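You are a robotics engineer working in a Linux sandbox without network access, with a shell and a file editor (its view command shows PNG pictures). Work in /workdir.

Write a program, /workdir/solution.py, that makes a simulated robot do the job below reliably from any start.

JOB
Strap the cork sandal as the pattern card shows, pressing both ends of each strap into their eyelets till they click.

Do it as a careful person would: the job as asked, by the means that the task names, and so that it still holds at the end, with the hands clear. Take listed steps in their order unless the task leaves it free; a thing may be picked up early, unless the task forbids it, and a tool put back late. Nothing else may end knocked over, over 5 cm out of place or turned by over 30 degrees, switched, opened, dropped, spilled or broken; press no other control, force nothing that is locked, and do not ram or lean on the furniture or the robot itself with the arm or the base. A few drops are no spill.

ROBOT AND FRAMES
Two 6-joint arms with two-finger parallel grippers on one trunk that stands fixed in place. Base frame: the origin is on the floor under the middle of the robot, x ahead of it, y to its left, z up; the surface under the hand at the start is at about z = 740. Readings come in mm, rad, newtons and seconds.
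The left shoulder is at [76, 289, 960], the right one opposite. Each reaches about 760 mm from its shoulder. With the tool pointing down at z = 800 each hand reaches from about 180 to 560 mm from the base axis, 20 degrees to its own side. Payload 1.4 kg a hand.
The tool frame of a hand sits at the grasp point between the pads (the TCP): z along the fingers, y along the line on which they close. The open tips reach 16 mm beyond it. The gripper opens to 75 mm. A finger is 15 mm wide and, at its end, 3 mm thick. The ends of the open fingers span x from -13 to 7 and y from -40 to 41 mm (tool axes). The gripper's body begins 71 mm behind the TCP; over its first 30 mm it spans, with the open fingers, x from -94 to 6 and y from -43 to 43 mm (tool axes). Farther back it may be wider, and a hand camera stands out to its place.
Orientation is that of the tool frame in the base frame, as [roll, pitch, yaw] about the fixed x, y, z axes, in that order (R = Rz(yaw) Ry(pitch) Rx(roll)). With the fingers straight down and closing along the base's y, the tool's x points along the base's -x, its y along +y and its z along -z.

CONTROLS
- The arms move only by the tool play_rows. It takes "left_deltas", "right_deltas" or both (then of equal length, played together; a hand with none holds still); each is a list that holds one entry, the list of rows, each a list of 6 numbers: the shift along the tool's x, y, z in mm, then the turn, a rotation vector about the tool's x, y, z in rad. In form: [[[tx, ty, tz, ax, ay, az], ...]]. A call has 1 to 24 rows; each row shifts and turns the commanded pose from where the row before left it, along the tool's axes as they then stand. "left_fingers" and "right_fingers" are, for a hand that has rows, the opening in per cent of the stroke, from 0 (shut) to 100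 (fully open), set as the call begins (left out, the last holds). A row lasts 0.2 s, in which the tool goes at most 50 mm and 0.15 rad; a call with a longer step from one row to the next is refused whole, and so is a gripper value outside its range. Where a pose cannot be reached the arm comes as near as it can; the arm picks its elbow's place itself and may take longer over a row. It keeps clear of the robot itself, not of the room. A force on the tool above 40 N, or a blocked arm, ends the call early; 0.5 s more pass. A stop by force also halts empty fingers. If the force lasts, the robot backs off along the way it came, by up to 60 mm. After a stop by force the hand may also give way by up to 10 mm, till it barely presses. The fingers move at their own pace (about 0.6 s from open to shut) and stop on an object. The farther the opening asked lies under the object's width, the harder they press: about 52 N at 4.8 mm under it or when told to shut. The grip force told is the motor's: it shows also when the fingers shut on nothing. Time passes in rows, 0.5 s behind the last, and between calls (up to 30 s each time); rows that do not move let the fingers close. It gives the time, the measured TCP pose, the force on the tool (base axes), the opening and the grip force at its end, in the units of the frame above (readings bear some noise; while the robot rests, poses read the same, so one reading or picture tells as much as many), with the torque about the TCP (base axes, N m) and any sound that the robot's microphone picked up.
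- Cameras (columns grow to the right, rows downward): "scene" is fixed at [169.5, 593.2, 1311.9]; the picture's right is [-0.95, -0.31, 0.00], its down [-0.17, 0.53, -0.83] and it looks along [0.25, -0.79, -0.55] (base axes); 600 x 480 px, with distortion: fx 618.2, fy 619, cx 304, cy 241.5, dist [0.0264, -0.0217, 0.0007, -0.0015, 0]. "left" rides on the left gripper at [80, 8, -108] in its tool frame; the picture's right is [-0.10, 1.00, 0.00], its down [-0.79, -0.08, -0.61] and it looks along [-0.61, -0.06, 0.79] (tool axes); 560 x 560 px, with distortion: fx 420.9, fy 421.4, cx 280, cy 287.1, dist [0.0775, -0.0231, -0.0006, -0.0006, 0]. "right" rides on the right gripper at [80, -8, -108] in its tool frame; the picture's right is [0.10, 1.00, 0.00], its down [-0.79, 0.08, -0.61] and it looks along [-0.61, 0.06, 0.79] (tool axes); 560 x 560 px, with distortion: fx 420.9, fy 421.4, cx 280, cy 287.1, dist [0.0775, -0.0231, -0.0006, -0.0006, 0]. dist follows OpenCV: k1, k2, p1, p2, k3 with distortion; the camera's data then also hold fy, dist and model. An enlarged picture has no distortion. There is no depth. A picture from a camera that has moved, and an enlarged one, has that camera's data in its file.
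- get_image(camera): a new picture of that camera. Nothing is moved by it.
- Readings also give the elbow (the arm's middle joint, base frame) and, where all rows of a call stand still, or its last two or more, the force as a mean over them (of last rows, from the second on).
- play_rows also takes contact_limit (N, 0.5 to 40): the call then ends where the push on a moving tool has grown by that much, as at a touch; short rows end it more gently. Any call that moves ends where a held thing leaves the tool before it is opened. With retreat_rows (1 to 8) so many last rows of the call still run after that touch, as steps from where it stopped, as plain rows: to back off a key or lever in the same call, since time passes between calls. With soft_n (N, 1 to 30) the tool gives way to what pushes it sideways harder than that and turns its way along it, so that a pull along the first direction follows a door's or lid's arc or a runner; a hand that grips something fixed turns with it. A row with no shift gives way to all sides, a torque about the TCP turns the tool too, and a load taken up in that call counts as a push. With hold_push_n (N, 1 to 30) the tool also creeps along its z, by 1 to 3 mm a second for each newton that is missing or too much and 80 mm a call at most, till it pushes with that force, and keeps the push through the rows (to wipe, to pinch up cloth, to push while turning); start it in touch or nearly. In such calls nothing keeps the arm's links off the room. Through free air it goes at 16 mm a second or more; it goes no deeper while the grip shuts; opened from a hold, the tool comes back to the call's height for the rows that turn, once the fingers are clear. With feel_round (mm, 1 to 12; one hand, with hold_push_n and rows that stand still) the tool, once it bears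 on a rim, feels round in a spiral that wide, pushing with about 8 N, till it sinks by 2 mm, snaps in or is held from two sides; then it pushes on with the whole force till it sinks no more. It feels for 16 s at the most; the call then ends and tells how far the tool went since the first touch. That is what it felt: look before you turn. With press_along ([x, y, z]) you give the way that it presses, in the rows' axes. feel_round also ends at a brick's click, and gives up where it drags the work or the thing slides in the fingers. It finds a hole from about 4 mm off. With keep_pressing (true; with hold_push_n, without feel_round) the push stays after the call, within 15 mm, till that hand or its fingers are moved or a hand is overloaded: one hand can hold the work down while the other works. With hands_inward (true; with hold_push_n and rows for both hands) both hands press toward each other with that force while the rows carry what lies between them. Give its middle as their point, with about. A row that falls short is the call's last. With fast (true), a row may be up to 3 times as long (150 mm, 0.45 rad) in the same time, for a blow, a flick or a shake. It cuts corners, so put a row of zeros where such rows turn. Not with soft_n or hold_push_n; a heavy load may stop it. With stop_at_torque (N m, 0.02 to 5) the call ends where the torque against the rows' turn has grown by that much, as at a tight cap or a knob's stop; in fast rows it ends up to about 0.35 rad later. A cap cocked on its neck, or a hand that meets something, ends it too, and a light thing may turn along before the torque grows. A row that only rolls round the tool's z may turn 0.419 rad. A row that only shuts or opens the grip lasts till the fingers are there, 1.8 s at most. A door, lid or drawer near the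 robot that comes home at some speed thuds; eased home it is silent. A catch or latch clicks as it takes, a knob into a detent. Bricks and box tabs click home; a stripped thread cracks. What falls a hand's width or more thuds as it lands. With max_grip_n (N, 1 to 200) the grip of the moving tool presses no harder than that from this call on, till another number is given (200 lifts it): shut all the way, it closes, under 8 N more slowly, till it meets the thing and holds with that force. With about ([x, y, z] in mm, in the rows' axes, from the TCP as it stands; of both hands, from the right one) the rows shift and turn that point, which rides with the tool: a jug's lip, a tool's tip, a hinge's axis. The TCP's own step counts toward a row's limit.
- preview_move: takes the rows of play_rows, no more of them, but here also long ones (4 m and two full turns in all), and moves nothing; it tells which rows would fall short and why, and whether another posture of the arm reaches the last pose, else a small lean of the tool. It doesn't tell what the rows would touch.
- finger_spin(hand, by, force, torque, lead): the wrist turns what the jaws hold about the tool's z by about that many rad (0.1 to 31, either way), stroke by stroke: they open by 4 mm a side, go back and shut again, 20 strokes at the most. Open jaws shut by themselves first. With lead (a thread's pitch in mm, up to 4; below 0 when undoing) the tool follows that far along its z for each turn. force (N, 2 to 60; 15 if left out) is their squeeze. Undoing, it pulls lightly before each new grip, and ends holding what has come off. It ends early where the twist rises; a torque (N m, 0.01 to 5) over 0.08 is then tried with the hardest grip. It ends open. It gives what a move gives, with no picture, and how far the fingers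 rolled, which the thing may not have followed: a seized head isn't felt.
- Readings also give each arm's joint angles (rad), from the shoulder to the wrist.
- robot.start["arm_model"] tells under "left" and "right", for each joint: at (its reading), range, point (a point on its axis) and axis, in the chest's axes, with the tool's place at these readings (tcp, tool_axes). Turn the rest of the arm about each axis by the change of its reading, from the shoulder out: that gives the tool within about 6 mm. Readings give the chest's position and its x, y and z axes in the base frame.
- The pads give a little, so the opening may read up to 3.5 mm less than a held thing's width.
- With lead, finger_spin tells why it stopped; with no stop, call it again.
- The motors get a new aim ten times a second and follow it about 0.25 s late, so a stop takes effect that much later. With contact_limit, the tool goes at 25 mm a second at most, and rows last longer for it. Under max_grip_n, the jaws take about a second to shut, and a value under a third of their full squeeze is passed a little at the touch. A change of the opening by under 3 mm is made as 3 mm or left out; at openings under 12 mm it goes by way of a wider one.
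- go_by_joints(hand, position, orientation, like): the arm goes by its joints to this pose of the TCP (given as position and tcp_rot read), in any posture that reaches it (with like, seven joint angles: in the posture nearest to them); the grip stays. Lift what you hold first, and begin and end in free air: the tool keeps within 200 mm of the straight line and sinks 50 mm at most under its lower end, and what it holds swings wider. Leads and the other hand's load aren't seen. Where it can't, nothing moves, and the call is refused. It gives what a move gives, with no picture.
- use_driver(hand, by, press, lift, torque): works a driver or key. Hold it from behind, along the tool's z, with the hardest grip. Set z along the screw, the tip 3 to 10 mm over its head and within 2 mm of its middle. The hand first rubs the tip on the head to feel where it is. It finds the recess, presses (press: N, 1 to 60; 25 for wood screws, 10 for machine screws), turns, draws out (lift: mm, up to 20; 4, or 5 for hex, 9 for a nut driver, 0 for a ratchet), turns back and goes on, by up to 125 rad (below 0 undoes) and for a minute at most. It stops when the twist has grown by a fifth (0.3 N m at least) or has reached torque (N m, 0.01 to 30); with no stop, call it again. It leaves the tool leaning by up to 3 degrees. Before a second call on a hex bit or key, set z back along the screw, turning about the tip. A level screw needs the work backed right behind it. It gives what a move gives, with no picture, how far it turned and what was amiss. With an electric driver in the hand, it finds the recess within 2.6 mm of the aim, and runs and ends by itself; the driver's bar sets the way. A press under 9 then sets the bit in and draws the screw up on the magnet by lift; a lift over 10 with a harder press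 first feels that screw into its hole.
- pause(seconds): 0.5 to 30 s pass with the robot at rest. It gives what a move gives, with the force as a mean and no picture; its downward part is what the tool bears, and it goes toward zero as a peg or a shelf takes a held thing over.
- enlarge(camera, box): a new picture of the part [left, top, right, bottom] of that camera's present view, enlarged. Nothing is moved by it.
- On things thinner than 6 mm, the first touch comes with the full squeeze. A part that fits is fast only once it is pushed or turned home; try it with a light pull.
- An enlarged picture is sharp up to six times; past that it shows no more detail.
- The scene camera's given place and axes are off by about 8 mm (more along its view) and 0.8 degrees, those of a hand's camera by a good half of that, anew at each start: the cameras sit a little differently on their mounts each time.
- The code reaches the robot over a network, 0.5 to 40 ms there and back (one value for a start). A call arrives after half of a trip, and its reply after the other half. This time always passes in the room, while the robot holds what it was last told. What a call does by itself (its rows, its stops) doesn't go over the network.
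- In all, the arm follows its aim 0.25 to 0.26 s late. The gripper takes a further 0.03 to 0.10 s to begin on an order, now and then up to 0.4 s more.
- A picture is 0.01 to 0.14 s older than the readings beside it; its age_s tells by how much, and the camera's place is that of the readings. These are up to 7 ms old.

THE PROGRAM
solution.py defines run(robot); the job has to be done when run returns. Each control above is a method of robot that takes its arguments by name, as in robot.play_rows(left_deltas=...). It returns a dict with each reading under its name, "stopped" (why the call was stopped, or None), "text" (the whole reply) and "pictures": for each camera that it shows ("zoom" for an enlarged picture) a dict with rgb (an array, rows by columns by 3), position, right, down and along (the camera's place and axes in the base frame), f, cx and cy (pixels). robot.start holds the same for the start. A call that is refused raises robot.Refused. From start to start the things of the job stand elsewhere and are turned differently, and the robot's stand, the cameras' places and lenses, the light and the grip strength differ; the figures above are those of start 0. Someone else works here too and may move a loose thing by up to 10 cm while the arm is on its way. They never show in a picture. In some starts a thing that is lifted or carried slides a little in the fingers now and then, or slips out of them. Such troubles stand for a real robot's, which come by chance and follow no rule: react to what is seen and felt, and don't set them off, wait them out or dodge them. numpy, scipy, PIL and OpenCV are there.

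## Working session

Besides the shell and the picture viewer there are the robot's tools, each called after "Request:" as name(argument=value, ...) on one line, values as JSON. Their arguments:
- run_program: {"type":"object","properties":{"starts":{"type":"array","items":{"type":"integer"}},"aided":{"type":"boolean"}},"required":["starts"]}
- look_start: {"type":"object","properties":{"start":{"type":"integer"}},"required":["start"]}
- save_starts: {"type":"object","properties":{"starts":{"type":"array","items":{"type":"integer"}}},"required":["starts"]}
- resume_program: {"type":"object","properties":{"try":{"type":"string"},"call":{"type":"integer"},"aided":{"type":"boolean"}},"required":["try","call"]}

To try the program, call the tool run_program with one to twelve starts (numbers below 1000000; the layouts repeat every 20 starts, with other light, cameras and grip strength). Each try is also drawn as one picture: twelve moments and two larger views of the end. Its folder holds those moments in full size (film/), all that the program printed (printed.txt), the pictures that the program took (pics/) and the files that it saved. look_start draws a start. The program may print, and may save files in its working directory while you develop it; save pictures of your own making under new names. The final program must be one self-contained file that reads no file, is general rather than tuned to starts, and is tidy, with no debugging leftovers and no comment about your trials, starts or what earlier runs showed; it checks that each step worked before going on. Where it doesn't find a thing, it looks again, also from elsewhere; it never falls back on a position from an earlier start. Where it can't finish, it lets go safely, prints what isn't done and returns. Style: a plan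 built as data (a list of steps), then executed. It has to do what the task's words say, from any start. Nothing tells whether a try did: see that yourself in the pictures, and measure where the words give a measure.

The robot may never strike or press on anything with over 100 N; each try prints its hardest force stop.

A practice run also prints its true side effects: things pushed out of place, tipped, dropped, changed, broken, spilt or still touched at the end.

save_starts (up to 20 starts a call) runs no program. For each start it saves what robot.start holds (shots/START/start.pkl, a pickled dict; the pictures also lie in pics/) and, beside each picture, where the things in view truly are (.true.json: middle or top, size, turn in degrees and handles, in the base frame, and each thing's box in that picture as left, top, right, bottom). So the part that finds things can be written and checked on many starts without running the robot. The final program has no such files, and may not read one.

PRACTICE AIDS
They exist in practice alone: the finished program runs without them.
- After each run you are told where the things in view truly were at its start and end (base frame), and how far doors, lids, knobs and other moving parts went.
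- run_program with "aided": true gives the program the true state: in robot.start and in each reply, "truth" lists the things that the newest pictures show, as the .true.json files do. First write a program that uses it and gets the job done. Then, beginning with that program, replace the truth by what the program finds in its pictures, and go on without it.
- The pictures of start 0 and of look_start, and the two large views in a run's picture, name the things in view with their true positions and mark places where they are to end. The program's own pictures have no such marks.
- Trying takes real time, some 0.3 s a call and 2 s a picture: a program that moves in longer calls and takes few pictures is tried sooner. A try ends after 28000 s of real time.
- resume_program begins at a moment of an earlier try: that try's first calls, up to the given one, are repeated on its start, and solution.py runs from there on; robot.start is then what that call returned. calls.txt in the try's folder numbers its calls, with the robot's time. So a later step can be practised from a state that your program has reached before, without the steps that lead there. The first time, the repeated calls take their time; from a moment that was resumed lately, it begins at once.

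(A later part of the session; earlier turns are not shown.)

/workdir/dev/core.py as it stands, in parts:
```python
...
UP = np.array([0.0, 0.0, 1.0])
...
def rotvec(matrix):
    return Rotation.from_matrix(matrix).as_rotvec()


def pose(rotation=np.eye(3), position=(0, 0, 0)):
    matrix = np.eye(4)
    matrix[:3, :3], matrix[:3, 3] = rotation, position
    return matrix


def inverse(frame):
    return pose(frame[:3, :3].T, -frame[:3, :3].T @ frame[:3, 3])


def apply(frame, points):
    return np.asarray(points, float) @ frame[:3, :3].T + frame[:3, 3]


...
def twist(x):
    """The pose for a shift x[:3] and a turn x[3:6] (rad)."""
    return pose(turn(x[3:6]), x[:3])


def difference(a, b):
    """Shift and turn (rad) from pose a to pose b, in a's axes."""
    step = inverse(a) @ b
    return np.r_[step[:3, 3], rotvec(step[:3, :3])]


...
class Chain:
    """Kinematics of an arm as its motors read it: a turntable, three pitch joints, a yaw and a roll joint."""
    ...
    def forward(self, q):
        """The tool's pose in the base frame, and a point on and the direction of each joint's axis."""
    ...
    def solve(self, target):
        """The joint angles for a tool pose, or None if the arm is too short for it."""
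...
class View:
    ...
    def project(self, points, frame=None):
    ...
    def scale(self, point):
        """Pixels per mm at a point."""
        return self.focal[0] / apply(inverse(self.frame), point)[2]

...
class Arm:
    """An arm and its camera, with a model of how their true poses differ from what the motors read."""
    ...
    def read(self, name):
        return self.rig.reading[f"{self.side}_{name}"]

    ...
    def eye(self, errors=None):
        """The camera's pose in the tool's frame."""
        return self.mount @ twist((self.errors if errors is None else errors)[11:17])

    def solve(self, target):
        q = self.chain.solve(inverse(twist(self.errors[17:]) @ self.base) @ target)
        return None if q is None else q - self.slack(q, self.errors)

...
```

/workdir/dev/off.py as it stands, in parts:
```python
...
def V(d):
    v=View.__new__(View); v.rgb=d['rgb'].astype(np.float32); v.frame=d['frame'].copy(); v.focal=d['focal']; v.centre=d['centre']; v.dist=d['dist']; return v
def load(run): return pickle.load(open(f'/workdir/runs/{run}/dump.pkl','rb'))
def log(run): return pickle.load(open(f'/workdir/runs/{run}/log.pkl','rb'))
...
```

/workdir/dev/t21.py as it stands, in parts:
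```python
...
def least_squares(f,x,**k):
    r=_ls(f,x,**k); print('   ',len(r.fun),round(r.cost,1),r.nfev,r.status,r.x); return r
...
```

```bash
cd /workdir && cat > dev/trk.py <<'EOF'
exec(open('/workdir/dev/off.py').read())
L=log(sys.argv[1]); last=L[0][2]
P=lambda o,h:pose(Rotation.from_euler('xyz',o[h+'_tcp_rot']).as_matrix(),o[h+'_position'])
cmd={h:P(last,h) for h in('left','right')}; C={h:Chain(last,h) for h in cmd}
short=len(sys.argv)==3
lo,hi=(int(sys.argv[2]),int(sys.argv[3])) if len(sys.argv)>3 else (0,9999)
for i,(n,k,o) in enumerate(L):
    if n!='play_rows': continue
    for h in('left','right'):
        if h+'_deltas' in k:
            for r in k[h+'_deltas'][0]: cmd[h]=cmd[h]@twist(np.array(r))
            d=difference(cmd[h],P(o,h)); big=np.linalg.norm(d[:3])>7
            if lo<=i<=hi and (big or not short): print(i,h[0],len(k[h+'_deltas'][0]),o[h+'_position'],'err',(cmd[h][:3,:3]@d[:3]).round(1),np.degrees(d[3:]).round(1),np.delete(o[h+'_joint angles'],2),*(['cmd',C[h].solve(cmd[h]),'el',o[h+'_elbow'],'wr',apply(P(o,h),[0,0,-200]).round()] if short else [o[h+'_force'],o[h+'_grip_width']]),o['stopped'] or '')
            if big and short or o['stopped']: cmd[h]=P(o,h)
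EOF
for k in 21 24 30; do python3 dev/trk.py 020_start$k s; done
```

```text
48 l 7 [255.3, 98.8, 839.7] err [-1.7 -9.5  2.6] [-2.4  4.9 -6.9] [ 1.03 -0.08  2.61  0.21  2.21  1.38] cmd [ 1.06 -0.09  2.68  0.09  2.29  1.24] el [59.0, 301.0, 1223.0] wr [121.  92. 987.] 
51 l 4 [249.8, 117.0, 833.4] err [-62.8 -43.4  -3.6] [-0.5  8.7 -3.3] [ 0.74 -0.26  2.81 -0.11  1.68  0.57] cmd [ 0.43 -0.17  2.85 -0.37  1.51  0.28] el [25.9, 331.0, 1214.8] wr [142. 187. 987.] 
52 l 6 [249.6, 114.3, 833.2] err [ 15.2 115.4   5.8] [ 10.1   8.3 -33.3] [ 0.76 -0.25  2.81 -0.12  1.68  0.57] cmd [ 1.3   0.24  2.38 -0.04  2.23  0.44] el [27.9, 329.9, 1216.0] wr [142. 185. 986.] 
131 r 8 [272.7, 16.8, 816.2] err [ 32.4 -11.8  -9.2] [-5.1  5.2  0.1] [ 1.1   0.3   2.33 -0.15  1.87  0.07] cmd [ 1.27  0.27  2.39 -0.21  2.08  0.17] el [104.0, -212.9, 1212.0] wr [166. -61. 967.] 
132 r 6 [272.7, 17.4, 816.3] err [ 15.4 -87.2 -12.6] [-24.9  -1.7 -21.1] [ 1.1   0.3   2.33 -0.15  1.87  0.07] cmd [1.33 0.69 1.63 0.54 2.37 0.81] el [104.0, -212.0, 1211.8] wr [167. -61. 967.] 
133 r 11 [272.7, 17.4, 816.3] err [  5.5  63.4 -22.7] [-29.1   6.5 -62.1] [ 1.1   0.3   2.33 -0.15  1.87  0.07] cmd [1.15 0.14 2.41 0.22 2.33 1.36] el [104.0, -212.0, 1211.8] wr [167. -61. 967.] 
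134 r 9 [272.7, 17.5, 816.4] err [ 36.4 -14.1 -64.7] [-25.1 -34.9 -29.5] [ 1.1   0.3   2.33 -0.15  1.87  0.07] cmd [1.17 0.69 1.31 1.29 1.98 0.96] el [104.1, -212.9, 1212.0] wr [167. -61. 967.] 
135 r 13 [258.7, 26.7, 846.9] err [  4.3   0.7 -19.2] [ 0.7 -7.9 13.9] [ 1.28  0.78  1.42  1.07  2.08 -0.42] cmd [ 1.32  0.88  1.26  1.32  2.12 -0.55] el [119.1, -102.0, 1146.9] wr [ 173.   78. 1020.] 
49 l 4 [270.0, -26.6, 832.1] err [-55.8 -67.7  -6.2] [ 0.9 10.2 -3.5] [1.11 0.28 2.23 0.11 2.05 1.08] cmd [ 0.92  0.18  2.45 -0.19  2.1   0.8 ] el [102.0, 216.0, 1213.9] wr [149.  10. 987.] 
50 l 4 [269.9, -26.6, 832.1] err [-88.6 -91.6  -3.8] [ -9.1   6.1 -14.1] [1.11 0.28 2.23 0.11 2.05 1.08] cmd [ 0.69  0.17  2.5  -0.36  1.74  0.43] el [102.0, 216.0, 1213.9] wr [148.  10. 987.] 
51 l 6 [269.9, -26.6, 832.1] err [-13.4   5.5  -9.9] [19.5 17.1 17.7] [1.11 0.28 2.23 0.11 2.05 1.08] cmd [1.23 0.53 1.83 0.74 2.43 1.79] el [102.0, 216.0, 1213.9] wr [148.  10. 987.] 
104 r 8 [322.9, -162.1, 846.3] err [ 1.8 12.1 -0.7] [ 0.6  2.1 -4.6] [ 0.54 -0.19  2.81 -0.32  1.79  0.49] cmd [ 0.48 -0.24  2.88 -0.39  1.76  0.52] el [34.0, -316.1, 1219.1] wr [ 176. -198.  977.] 
139 r 6 [296.4, -86.8, 833.0] err [19.4 17.2 -4.1] [2.8 6.4 5. ] [0.95 0.14 2.39 0.34 2.24 1.6 ] cmd [1.05 0.07 2.5  0.32 2.38 1.59] el [92.9, -253.9, 1220.9] wr [170. -49. 984.] 
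140 r 4 [298.3, -88.4, 834.5] err [ 4.1 51.2 -8.4] [12.9  2.5 14.6] [0.95 0.12 2.42 0.3  2.24 1.57] cmd [ 0.82 -0.18  2.78 -0.14  2.16  1.01] el [90.2, -258.1, 1222.1] wr [169. -54. 983.] 
35 l 5 [213.2, -95.7, 852.1] err [5.3 6.7 4.4] [0.3 0.1 0.1] [1.35 0.61 1.58 0.74 2.12 0.63] cmd [1.37 0.64 1.55 0.75 2.12 0.65] el [96.9, 134.0, 1177.0] wr [ 104.  -82. 1019.] 
47 l 3 [244.8, 45.9, 834.5] err [-29.4 -25.2  -3.3] [-12.8   6.3 -21. ] [1.09 0.02 2.54 0.07 2.08 1.17] cmd [ 0.93 -0.06  2.77 -0.4   1.92  0.56] el [72.0, 277.9, 1223.9] wr [119.  76. 987.] 
70 l 17 [239.7, -2.1, 809.8] err [ 42.   18.7 -16.9] [12.3 15.6 17.2] [ 1.09  0.27  2.3   0.08  1.59 -0.38] cmd [ 1.31  0.14  2.56 -0.33  1.89  0.05] el [102.0, 219.0, 1213.9] wr [192.  80. 986.] 
71 l 17 [239.8, -3.6, 810.8] err [  8.9  13.2 -74.2] [57.  -6.8 74.3] [ 1.09  0.27  2.29  0.08  1.6  -0.37] cmd [1.32 0.6  1.52 1.3  2.36 1.61] el [102.0, 219.0, 1213.9] wr [192.  78. 987.] 
110 r 10 [220.5, -78.3, 883.3] err [12.3  4.4  3.3] [-2.1 -0.7  6.4] [ 1.32  0.48  1.85  1.13  2.12 -0.36] cmd [ 1.38  0.47  1.91  1.12  2.13 -0.41] el [96.0, -161.9, 1194.1] wr [ 134.    1. 1045.] 
113 r 9 [216.9, -175.5, 859.3] err [ 4.6 28.4 23.8] [ -5.    7.1 -26.6] [ 0.97 -0.38  2.67  0.48  1.83 -0.41] cmd [ 0.82 -0.63  2.92  0.3   1.81 -0.13] el [17.0, -364.0, 1205.9] wr [ 135. -204. 1040.] 
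124 r 4 [297.3, -205.9, 871.8] err [ 7.  -2.5 -0.9] [0.2 0.1 1.2] [ 0.07  0.39  1.94  1.28  0.85 -1.75] cmd [ 0.08  0.37  1.97  1.27  0.84 -1.76] el [181.1, -291.9, 1204.0] wr [ 374. -333. 1005.] 
132 r 9 [242.5, -135.6, 840.5] err [ 58.8 -53.2  18.2] [ -2.4  13.4 -17.9] [ 0.98 -0.22  2.71  0.13  1.89 -0.22] cmd [ 1.38 -0.14  2.84 -0.18  2.16  0.36] el [38.8, -331.0, 1218.1] wr [ 138. -181. 1005.] 
135 r 6 [233.1, -77.2, 851.2] err [   8.9 -109.9   19.9] [-5.3  1.6  6.9] [1.23 0.07 2.39 0.47 2.36 1.16] cmd [1.38 0.59 1.77 0.84 2.43 1.34] el [73.1, -263.0, 1223.0] wr [ 90. -58. 989.] 
```

```bash
cd /workdir && cat > dev/t22.py <<'EOF'
exec(open('dev/off.py').read())
data=[]
for run in ('020_start21','020_start24','020_start30'):
    D=load(run); st=log(run)[0][2]
    for side in ('left','right'):
        c=[d for d in D if d['name']=='cal' and d['side']==side][0]; S=[d for d in D if d['name']=='sight' and d['side']==side]
        data.append((Chain(st,side),c,S))
def parts(C,q):
    tool,points,axes=C.forward(q)
    lev=np.sum(axes*np.cross(UP,apply(tool,[-20,0,-110])-points),axis=1)/1000; el=axes[1]@np.cross(UP,points[2]-points[1])/1000
    return lev,el
def mk(opts):
    sp=list(Arm.SPREAD); sp[9]=sp[10]=0.1
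    if 'play' in opts: sp+=[0.004]*6
    if 'gsign' in opts: sp+=[0.005]*3
    if 'gear' in opts: sp+=[0.01]*6
    if 'tcp' in opts: sp+=[3,3,3]
    if 'com' in opts: sp+=[50,30,50]
    if 'ecc' in opts: sp+=[0.005]*12
    sp=np.array(sp)
    def cam(C,c,s,e):
        q=s['q']; i=23; lev,el=s['lev']
        dq=np.zeros(6); extra=np.zeros(3)
        if 'play' in opts: dq=dq-e[i:i+6]*np.sign(s['dq']); i+=6
        if 'gsign' in opts: dq[3:]+=e[i:i+3]*np.tanh(lev[3:]/0.01); i+=3
        if 'gear' in opts: dq=dq+e[i:i+6]*(q-C.rest); i+=6
        if 'tcp' in opts: extra=e[i:i+3]; i+=3
        if 'com' in opts:
            tool,points,axes=C.forward(q); lev=np.sum(axes*np.cross(UP,apply(tool,[-20,0,-110]+e[i:i+3])-points),axis=1)/1000; i+=3
        if 'ecc' in opts: dq=dq+e[i:i+6]*np.sin(q)+e[i+6:i+12]*np.cos(q); i+=12
        dq=dq+e[:6]+np.r_[0,e[6]*el+e[7]*lev[1],e[8:11]*lev[2:5],0]
        return twist(e[17:23])@c['base']@C.forward(q+dq)[0]@pose(position=extra)@c['mount']@twist(e[11:17])
    return sp,cam
piv=np.eye(6); piv[:3,3:]=np.cross(np.eye(3),[0,0,150]); loose=piv@np.diag(np.r_[[0.5]*3,[0.002]*3]**2)@piv.T
for opts in ([],['play'],['gsign'],['gear'],['com'],['ecc'],['play','gsign','gear']):
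    sp,cam=mk(opts); R=[];E=[];cost=0
    for C,c,S in data:
        for s in S: s['lev']=parts(C,s['q']); s['W']=np.linalg.inv(np.linalg.cholesky(s['cov']+loose))
        tips=[(V(v),t,p) for v,t,p in c['tips']]
        def mis(e): return np.concatenate([s['W']@difference(s['frame'],cam(C,c,s,e)) for s in S]+[(v.project(t,c['mount']@twist(e[11:17]))-p)/v.scale(t)/.1 for v,t,p in tips]+[e/sp])
        r=least_squares(mis,np.r_[c['errors'],np.zeros(len(sp)-23)],x_scale=sp,loss='soft_l1',f_scale=3,max_nfev=8); e=r.x; cost+=r.cost; E.append(e)
        for s in S:
            T=cam(C,c,s,e)@inverse(s['frame']); R.append(np.r_[T[:3,3],np.degrees(rotvec(T[:3,:3]))])
    print(opts,len(R),round(cost),np.sqrt(np.mean(np.square(R),0))); np.set_printoptions(precision=3); print('   ',np.mean(E,0)[np.r_[6:11,23:len(sp)]],'\n   ',np.std(E,0)[np.r_[6:11,23:len(sp)]])
R=[]
sp,cam=mk([])
for C,c,S in data:
    for s in S: T=cam(C,c,s,c['errors'])@inverse(s['frame']); R.append(np.r_[T[:3,3],np.degrees(rotvec(T[:3,:3]))])
print('8-sight prediction',np.sqrt(np.mean(np.square(R),0)))
EOF
python3 dev/t22.py
```

```text
[] 110 521 [0.83 0.78 0.91 0.31 0.37 0.21]
    [0.005 0.003 0.011 0.093 0.138] 
    [0.007 0.003 0.008 0.037 0.046]
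['play'] 110 421 [0.732 0.684 0.83  0.305 0.365 0.152]
    [0.008 0.004 0.01  0.092 0.119 0.    0.001 0.    0.001 0.001 0.002] 
    [0.008 0.005 0.004 0.025 0.026 0.001 0.001 0.001 0.001 0.001 0.001]
['gsign'] 110 502 [0.782 0.762 0.921 0.307 0.371 0.205]
    [ 0.006  0.003  0.005  0.065  0.103  0.001  0.001 -0.   ] 
    [0.007 0.004 0.008 0.061 0.054 0.002 0.001 0.001]
['gear'] 110 492 [0.8   0.774 0.869 0.296 0.38  0.199]
    [ 0.003  0.001  0.006  0.126  0.137  0.002  0.001 -0.001  0.002 -0.    -0.   ] 
    [0.002 0.005 0.006 0.027 0.051 0.003 0.004 0.003 0.003 0.002 0.001]
['com'] 110 503 [0.84  0.763 0.881 0.295 0.374 0.215]
    [ 0.006  0.004  0.014  0.08   0.1   22.645 -2.697 13.616] 
    [ 0.005  0.003  0.008  0.034  0.036 10.44  16.699 14.584]
['ecc'] 110 476 [0.752 0.743 0.872 0.297 0.373 0.189]
    [ 0.003 -0.     0.003  0.124  0.136  0.002  0.001 -0.     0.004  0.001 -0.001 -0.001 -0.     0.001  0.003  0.     0.   ] 
    [0.004 0.005 0.004 0.021 0.048 0.001 0.001 0.002 0.002 0.002 0.001 0.003 0.002 0.002 0.003 0.001 0.003]
['play', 'gsign', 'gear'] 110 378 [0.626 0.637 0.82  0.293 0.365 0.138]
    [ 0.002  0.001  0.004  0.08   0.092  0.     0.001  0.     0.001  0.001  0.002  0.002  0.002 -0.     0.002  0.003  0.001  0.003  0.002  0.   ] 
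    [0.003 0.007 0.005 0.058 0.045 0.001 0.001 0.001 0.001 0.001 0.001 0.002 0.001 0.001 0.003 0.004 0.003 0.005 0.002 0.001]
8-sight prediction [1.127 1.061 1.088 0.4   0.414 0.23 ]
```

```bash
cd /workdir; ls; ls dev dev/src; wc -l dev/src/*; cat dev/b.sh; cat dev/src/a_head.py dev/src/b_view.py
```

```text
__pycache__
dev
pics
runs
shots
solution.py
start0
view
dev:
am0.py
b.sh
ba.pkl
ba2.pkl
cal0.py
core.py
e1.py
e2.py
e3.py
e4.py
e5.py
e6.py
e7.py
e8.py
kin.py
lay.pkl
lib0.py
mont.py
off.py
p0.py
src
t1.py
t10.py
t11.py
t12.py
t13.py
t14.py
t15.py
t16.py
t17.py
t18.py
t19.py
t2.py
t20.py
t21.py
t22.py
t3.py
t4.py
t5.py
t6.py
t7.py
t8.py
t9.py
trk.py
v0.py

dev/src:
a_head.py
b_view.py
c_see.py
d_rig.py
dbg.py
e_cal.py
f_take.py
x1.py
x2.py
  190 dev/src/a_head.py
  124 dev/src/b_view.py
  210 dev/src/c_see.py
  213 dev/src/d_rig.py
   36 dev/src/dbg.py
  156 dev/src/e_cal.py
  171 dev/src/f_take.py
   17 dev/src/x1.py
   22 dev/src/x2.py
 1139 total
#!/bin/bash
cd /workdir/dev/src; cat [a-h]_*.py > ../core.py; if [ $# -gt 0 ]; then cat ../core.py dbg.py "$@" > ../../solution.py; else cp ../core.py ../../solution.py; fi; python3 -m py_compile ../../solution.py; wc -l ../../solution.py
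"""Straps a cork sandal as its pattern card shows.

Each hand first learns from pictures of the sole where its camera and fingertips truly are. Then, strap
by strap, one hand picks an end off the table and turns it pin down, the other takes the end that now
hangs free, and each presses its pin into an eyelet until it snaps.

Lengths are in mm and angles, where not said otherwise, in degrees. Poses are 4 x 4 matrices in the sole's
frame: origin in the middle of its top face, x to the toe, y to the left, z up.
"""
import itertools

import cv2
import numpy as np
from scipy.interpolate import CubicSpline
from scipy.ndimage import gaussian_filter1d, map_coordinates
from scipy.optimize import least_squares
from scipy.spatial.transform import Rotation

# The pattern card: colour, then the eyelets (row 1 is at the toe) in the order in which they are filled.
PATTERN = [("red", "2R", "1L"), ("white", "2L", "1R"), ("green", "3R", "3L"), ("black", "4L", "4R")]

# The straps: length from end to end, and how far the free end hangs below one that is held pin down.
STRAP_LENGTH = {"red": 158, "white": 176, "green": 196, "black": 221}
STRAP_DROP = {"red": 33, "white": 56, "green": 77, "black": 103}

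# The sole: its eyelets, and the y of its two edges at stations that lie closer towards heel and toe.
EYELETS = {name: np.array([x, y, 0.0]) for name, (x, y) in {
    "1L": (73.8, 34.1), "1R": (73.8, -30.8), "2L": (29.5, 31.1), "2R": (29.5, -34.1),
    "3L": (-14.8, 16.0), "3R": (-14.8, -25.7), "4L": (-68.9, 19.9), "4R": (-68.9, -22.1)}.items()}
SOLE_LENGTH = 246.0
SOLE_EDGES = [
    [8.6, 13.1, 20.1, 25.5, 29.2, 31.1, 30.6, 29.1, 27.2, 26.3, 31.4,
     38.4, 43.9, 45.3, 44.8, 42.0, 37.0, 31.1, 24.5, 17.0, 12.8],
    [-9.6, -14.7, -22.0, -27.4, -31.1, -33.0, -32.6, -33.0, -34.9, -36.0, -39.5,
     -43.2, -45.2, -44.0, -41.5, -37.1, -30.7, -23.8, -16.4, -8.9, -3.2]]
RING_TOP = 0.5           # the height of an eyelet's ring
RING_BANDS = [2.8, 3.7, 5.6, 6.5, 8.0]    # outer radii of its hole, liner, face and rim, and of the cork round it
TABLE = -32.0            # the table's height below the sole's top
TABLE_IN_BASE = 740.0    # and above the floor

# A strap's brass end, with the origin in its middle and z to the pin's tip: (z, radius) of its two parts.
PIN = [(13, 1.6), (12.3, 2.25), (3, 2.25)]
BARREL = [(3, 5.6), (2.6, 6), (-9, 6), (-13, 3.5)]
PIN_TIP = np.array([0, 0, 13.0])
HOME = 3.0               # the height of an end's middle once it has snapped in

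UP = np.array([0.0, 0.0, 1.0])


class Trouble(Exception):
    """A step did not work."""


# ---------------------------------------------------------------------------------------------- geometry

def unit(v):
    return v / np.linalg.norm(v, axis=-1, keepdims=True)


def turn(vector):
    return cv2.Rodrigues(np.array(vector, float))[0]


def rotvec(matrix):
    return Rotation.from_matrix(matrix).as_rotvec()


def pose(rotation=np.eye(3), position=(0, 0, 0)):
    matrix = np.eye(4)
    matrix[:3, :3], matrix[:3, 3] = rotation, position
    return matrix


def inverse(frame):
    return pose(frame[:3, :3].T, -frame[:3, :3].T @ frame[:3, 3])


def apply(frame, points):
    return np.asarray(points, float) @ frame[:3, :3].T + frame[:3, 3]


def shifted(frame, shift):
    return pose(position=shift) @ frame


def twist(x):
    """The pose for a shift x[:3] and a turn x[3:6] (rad)."""
    return pose(turn(x[3:6]), x[:3])


def difference(a, b):
    """Shift and turn (rad) from pose a to pose b, in a's axes."""
    step = inverse(a) @ b
    return np.r_[step[:3, 3], rotvec(step[:3, :3])]


def angle_about(axis, a, b):
    """The turn (rad) about an axis that brings direction a to direction b."""
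    return np.arctan2(axis @ np.cross(a, b), a @ b - (a @ axis) * (b @ axis))


def level(heading):
    return np.array([np.cos(np.radians(heading)), np.sin(np.radians(heading)), 0.0])


def heading_of(v):
    return np.degrees(np.arctan2(v[1], v[0]))


def facing(heading, tilt, roll=0.0):
    """Tool axes with the camera opposite to the heading; a tilt below 0 points the fingers towards it."""
    heading, tilt, roll = np.radians([heading, tilt, roll])
    return turn(heading * UP) @ np.diag([-1.0, 1, -1]) @ turn([0, tilt, 0]) @ turn([roll, 0, 0])


def pointing(axis, position):
    """A pose whose z is the given direction and whose y is level."""
    axis = unit(axis)
    side = level(heading_of(axis) + 90)
    return pose(np.c_[np.cross(side, axis), side, axis], position)


def degrees_between(a, b):
    return np.degrees(np.arccos(np.clip(unit(a) @ unit(b), -1, 1)))


def placing(rotation, tool_point, target):
    """The tool pose with these axes that brings a point of the tool to the target."""
    return pose(rotation, target - rotation @ np.asarray(tool_point, float))


class Chain:
    """Kinematics of an arm as its motors read it: a turntable, three pitch joints, a yaw and a roll joint."""

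    def __init__(self, start, side):
        model = start["arm_model"][side]
        chest = pose(np.array(start["chest axes"], float).T, start["chest position"])
        used = [i for i, (low, high) in enumerate(model["range"]) if high > low]
        self.rest = np.array(model["at"])[used]
        self.limits = np.array(model["range"])[used]
        self.points = apply(chest, np.array(model["point"])[used])
        self.axes = unit(np.array(model["axis"])[used] @ chest[:3, :3].T)
        self.tool = chest @ pose(Rotation.from_matrix(np.array(model["tool_axes"]).T).as_matrix(), model["tcp"])
        self.wrist = self.points[5] + self.axes[5] * ((self.points[4] - self.points[5]) @ self.axes[5])

    def forward(self, q):
        """The tool's pose in the base frame, and a point on and the direction of each joint's axis."""
        frame, points, axes = np.eye(4), [], []
        for point, axis, angle in zip(self.points, self.axes, q - self.rest):
            points.append(apply(frame, point))
            axes.append(frame[:3, :3] @ axis)
            rotation = turn(axis * angle)
            frame = frame @ pose(rotation, point - rotation @ point)
        return frame @ self.tool, np.array(points), np.array(axes)

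    def jacobian(self, q):
        """Tool shift (m) and turn (rad) for each joint's turn (rad)."""
        tool, points, axes = self.forward(q)
        return np.vstack([np.cross(axes, tool[:3, 3] - points).T / 1000, axes.T])

    def solve(self, target):
        """The joint angles for a tool pose, or None if the arm is too short for it."""
        (foot, shoulder, elbow, forearm, _, _), (upright, pitch, _, _, yaw, roll) = self.points, self.axes
        motion = target @ inverse(self.tool)
        wrist = apply(motion, self.wrist)
        swing = angle_about(upright, self.wrist - foot, wrist - foot)
        back = turn(-swing * upright)
        wrist, rotation = foot + back @ (wrist - foot), back @ motion[:3, :3]
        aim = rotation @ roll
        sense = np.sign(np.cross(yaw, roll) @ pitch)
        veer = sense * (np.arcsin(np.clip(aim @ pitch, -1, 1)) - np.arcsin(roll @ pitch))
        dip = angle_about(pitch, turn(veer * yaw) @ roll, aim)
        spin = rotvec((turn(dip * pitch) @ turn(veer * yaw)).T @ rotation) @ roll
        span = wrist - turn(dip * pitch) @ (self.wrist - forearm) - shoulder
        upper, lower = elbow - shoulder, forearm - elbow
        cosine = (span @ span - upper @ upper - lower @ lower) / (2 * np.linalg.norm(upper) * np.linalg.norm(lower))
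        if abs(cosine) > 1:
            return None
        bend = np.arccos(cosine) - angle_about(pitch, upper, lower)
        lift = angle_about(pitch, upper + turn(bend * pitch) @ lower, span)
        q = self.rest + [swing, lift, bend, dip - lift - bend, veer, spin]
        middle = self.limits.mean(axis=1)
        return (q - middle + np.pi) % (2 * np.pi) - np.pi + middle

    def margin(self, q):
        """How far (rad) a posture keeps from the joint limits and from a stretched elbow."""
        if q is None:
            return -1.0
        stretched = self.rest[2] - angle_about(self.axes[1], *np.diff(self.points[1:4], axis=0))
        return min((q - self.limits[:, 0]).min(), (self.limits[:, 1] - q).min(), (q[2] - stretched) / 3)


# ------------------------------------------------------------------------------------------------ vision

class View:
    """A picture and the pose of its camera (axes: right, down, along)."""

    def __init__(self, picture, frame):
        self.rgb = picture["rgb"].astype(np.float32)
        self.frame = frame
        self.focal = np.array([picture["f"], picture.get("fy", picture["f"])])
        self.centre = np.array([picture["cx"], picture["cy"]])
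        self.dist = picture.get("dist", np.zeros(5))

    def project(self, points, frame=None):
        local = apply(inverse(self.frame if frame is None else frame), points)
        x, y = np.moveaxis(local[..., :2] / np.maximum(local[..., 2:], 1.0), -1, 0)
        k1, k2, p1, p2, k3 = self.dist
        r = np.minimum(x * x + y * y, 1.5)
        gain = 1 + r * (k1 + r * (k2 + r * k3))
        return self.centre + self.focal * np.stack([x * gain + 2 * p1 * x * y + p2 * (r + 2 * x * x),
                                                    y * gain + 2 * p2 * x * y + p1 * (r + 2 * y * y)], axis=-1)

    def rays(self, pixels):
        """The directions in which pixels look."""
        lens = np.array([[self.focal[0], 0, self.centre[0]], [0, self.focal[1], self.centre[1]], [0, 0, 1]])
        flat = cv2.undistortPoints(np.array(pixels, float).reshape(-1, 1, 2), lens, np.array(self.dist, float))[:, 0]
        return unit(np.c_[flat, np.ones(len(flat))]) @ self.frame[:3, :3].T

    def scale(self, point):
        """Pixels per mm at a point."""
        return self.focal[0] / apply(inverse(self.frame), point)[2]

    def shows(self, points, border=2):
        pixels = self.project(points)
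        return ((pixels > border) & (pixels < np.array(self.rgb.shape[1::-1]) - 1 - border)).all(axis=-1)

    def plan(self, xs, ys, z):
        """The picture laid on a level plane (rows go with x, columns with y), and where it has data."""
        points = np.stack(np.broadcast_arrays(xs[:, None], ys[None, :], z), axis=-1)
        pixels = self.project(points).astype(np.float32)
        return cv2.remap(self.rgb, pixels, None, cv2.INTER_LINEAR), self.shows(points)


def sample(image, pixels):
    return map_coordinates(image, [pixels[..., 1], pixels[..., 0]], order=1, cval=np.nan)


def sole_outline(count=150):
    """Evenly spaced points round the sole's top face, and their outward normals."""
    stations, fine = np.linspace(0, np.pi, len(SOLE_EDGES[0])), np.linspace(0, np.pi, 200)
    left, right = (np.c_[-SOLE_LENGTH / 2 * np.cos(fine), CubicSpline(stations, edge)(fine), 0 * fine]
                   for edge in SOLE_EDGES)
    loop = np.vstack([left, right[::-1], left[:1]])
    run = np.r_[0, np.cumsum(np.linalg.norm(np.diff(loop, axis=0), axis=1))]
    points = np.stack([np.interp(np.linspace(0, run[-1], count, endpoint=False), run, c) for c in loop.T], axis=1)
    return points, unit(np.cross(UP, np.roll(points, -1, axis=0) - np.roll(points, 1, axis=0)))


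OUTLINE, OUTWARD = sole_outline()


def cork(rgb):
    """A channel in which the cork stands out from jig, table and fingers."""
    return rgb[..., 0] - 0.5 * rgb[..., 2]


def search_sole(view, reach, turns):
    """Finds the outline within reach of the origin, a little stretched if need be; gives the camera's pose."""
    step, half = 2.0, 72
    span = np.arange(-half - int(reach / step), half + int(reach / step) + 1) * step
    image, known = view.plan(span, span, 0.0)
    image = cv2.GaussianBlur(cork(image), (0, 0), 1.0)
    slope = np.stack(np.gradient(image), axis=-1)
    slope *= (cv2.erode(known.astype(np.uint8), np.ones((7, 7))) / (np.linalg.norm(slope, axis=-1) + 4))[..., None]
    best = (-np.inf, None)
    for angle, long, wide in itertools.product(turns, (0.88, 0.94, 1, 1.06, 1.12), (0.92, 1, 1.08)):
        shape = turn(np.radians(angle) * UP) @ np.diag([long, wide, 1])
        points = OUTLINE @ shape.T
        stencil = np.zeros((2 * half + 1, 2 * half + 1, 2), np.float32)
        stencil[tuple(np.rint(points[:, :2] / step).astype(int).T + half)] = -(OUTWARD @ shape.T)[:, :2]
        _, score, _, (column, row) = cv2.minMaxLoc(cv2.matchTemplate(slope.astype(np.float32), stencil, cv2.TM_CCORR))
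        if score > best[0]:
            best = (score, points + [span[row + half], span[column + half], 0], angle)
    _, points, angle = best
    pixels = view.project(points)
    guess = inverse(pose(turn(np.radians(angle) * UP), points.mean(axis=0) - OUTLINE.mean(axis=0))) @ view.frame

    def misfit(x):
        return np.r_[(view.project(OUTLINE, twist(x) @ guess) - pixels).ravel(), x[:3] / 3, x[3:] * 100]

    return twist(least_squares(misfit, np.zeros(6)).x) @ guess


def strongest_drop(profiles, offsets):
    """Where along each profile the value falls fastest, and how fast (per pixel)."""
    pitch = offsets[1] - offsets[0]
    whole = np.isfinite(profiles).all(axis=1)
    drop = -gaussian_filter1d(np.nan_to_num(profiles), 2, axis=1, order=1, mode="nearest") / pitch
    peak = np.clip(drop.argmax(axis=1), 1, len(offsets) - 2)
    before, top, after = (drop[np.arange(len(drop)), peak + k] for k in (-1, 0, 1))
    place = offsets[peak] + pitch * np.clip((after - before) / (2 * (2 * top - before - after) + 1e-9), -1, 1)
    return place, top * whole * (top >= np.maximum(before, after))


def fit_sole(view, frame):
    """Fits the camera's pose to the sole's edge. Gives it and the share of the edge that fits."""
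    image = cv2.GaussianBlur(cork(view.rgb), (0, 0), 0.6)
    for reach in (10, 6, 4, 3):
        pixels = view.project(OUTLINE, frame)
        normal = unit(np.roll(pixels, -1, axis=0) - np.roll(pixels, 1, axis=0)) @ [[0, 1], [-1, 0]]
        normal *= np.sign(np.sum(normal * (view.project(OUTLINE + OUTWARD, frame) - pixels), axis=1))[:, None]
        offsets = np.arange(-reach, reach + 0.01, 0.25)
        place, strength = strongest_drop(sample(image, pixels[:, None] + normal[:, None] * offsets[:, None]), offsets)
        edge, seen = pixels + normal * place[:, None], strength > 4
        if seen.sum() < 30:
            return frame, 0.0

        def misfit(x):
            return np.sum((view.project(OUTLINE, frame @ twist(x)) - edge) * normal, axis=1)[seen]

        fit = least_squares(misfit, np.zeros(6), loss="cauchy", f_scale=reach / 7, x_scale=[1] * 3 + [0.005] * 3)
        frame = frame @ twist(fit.x)
    return frame, np.sum(np.abs(fit.fun) < 0.7) / len(OUTLINE)
```

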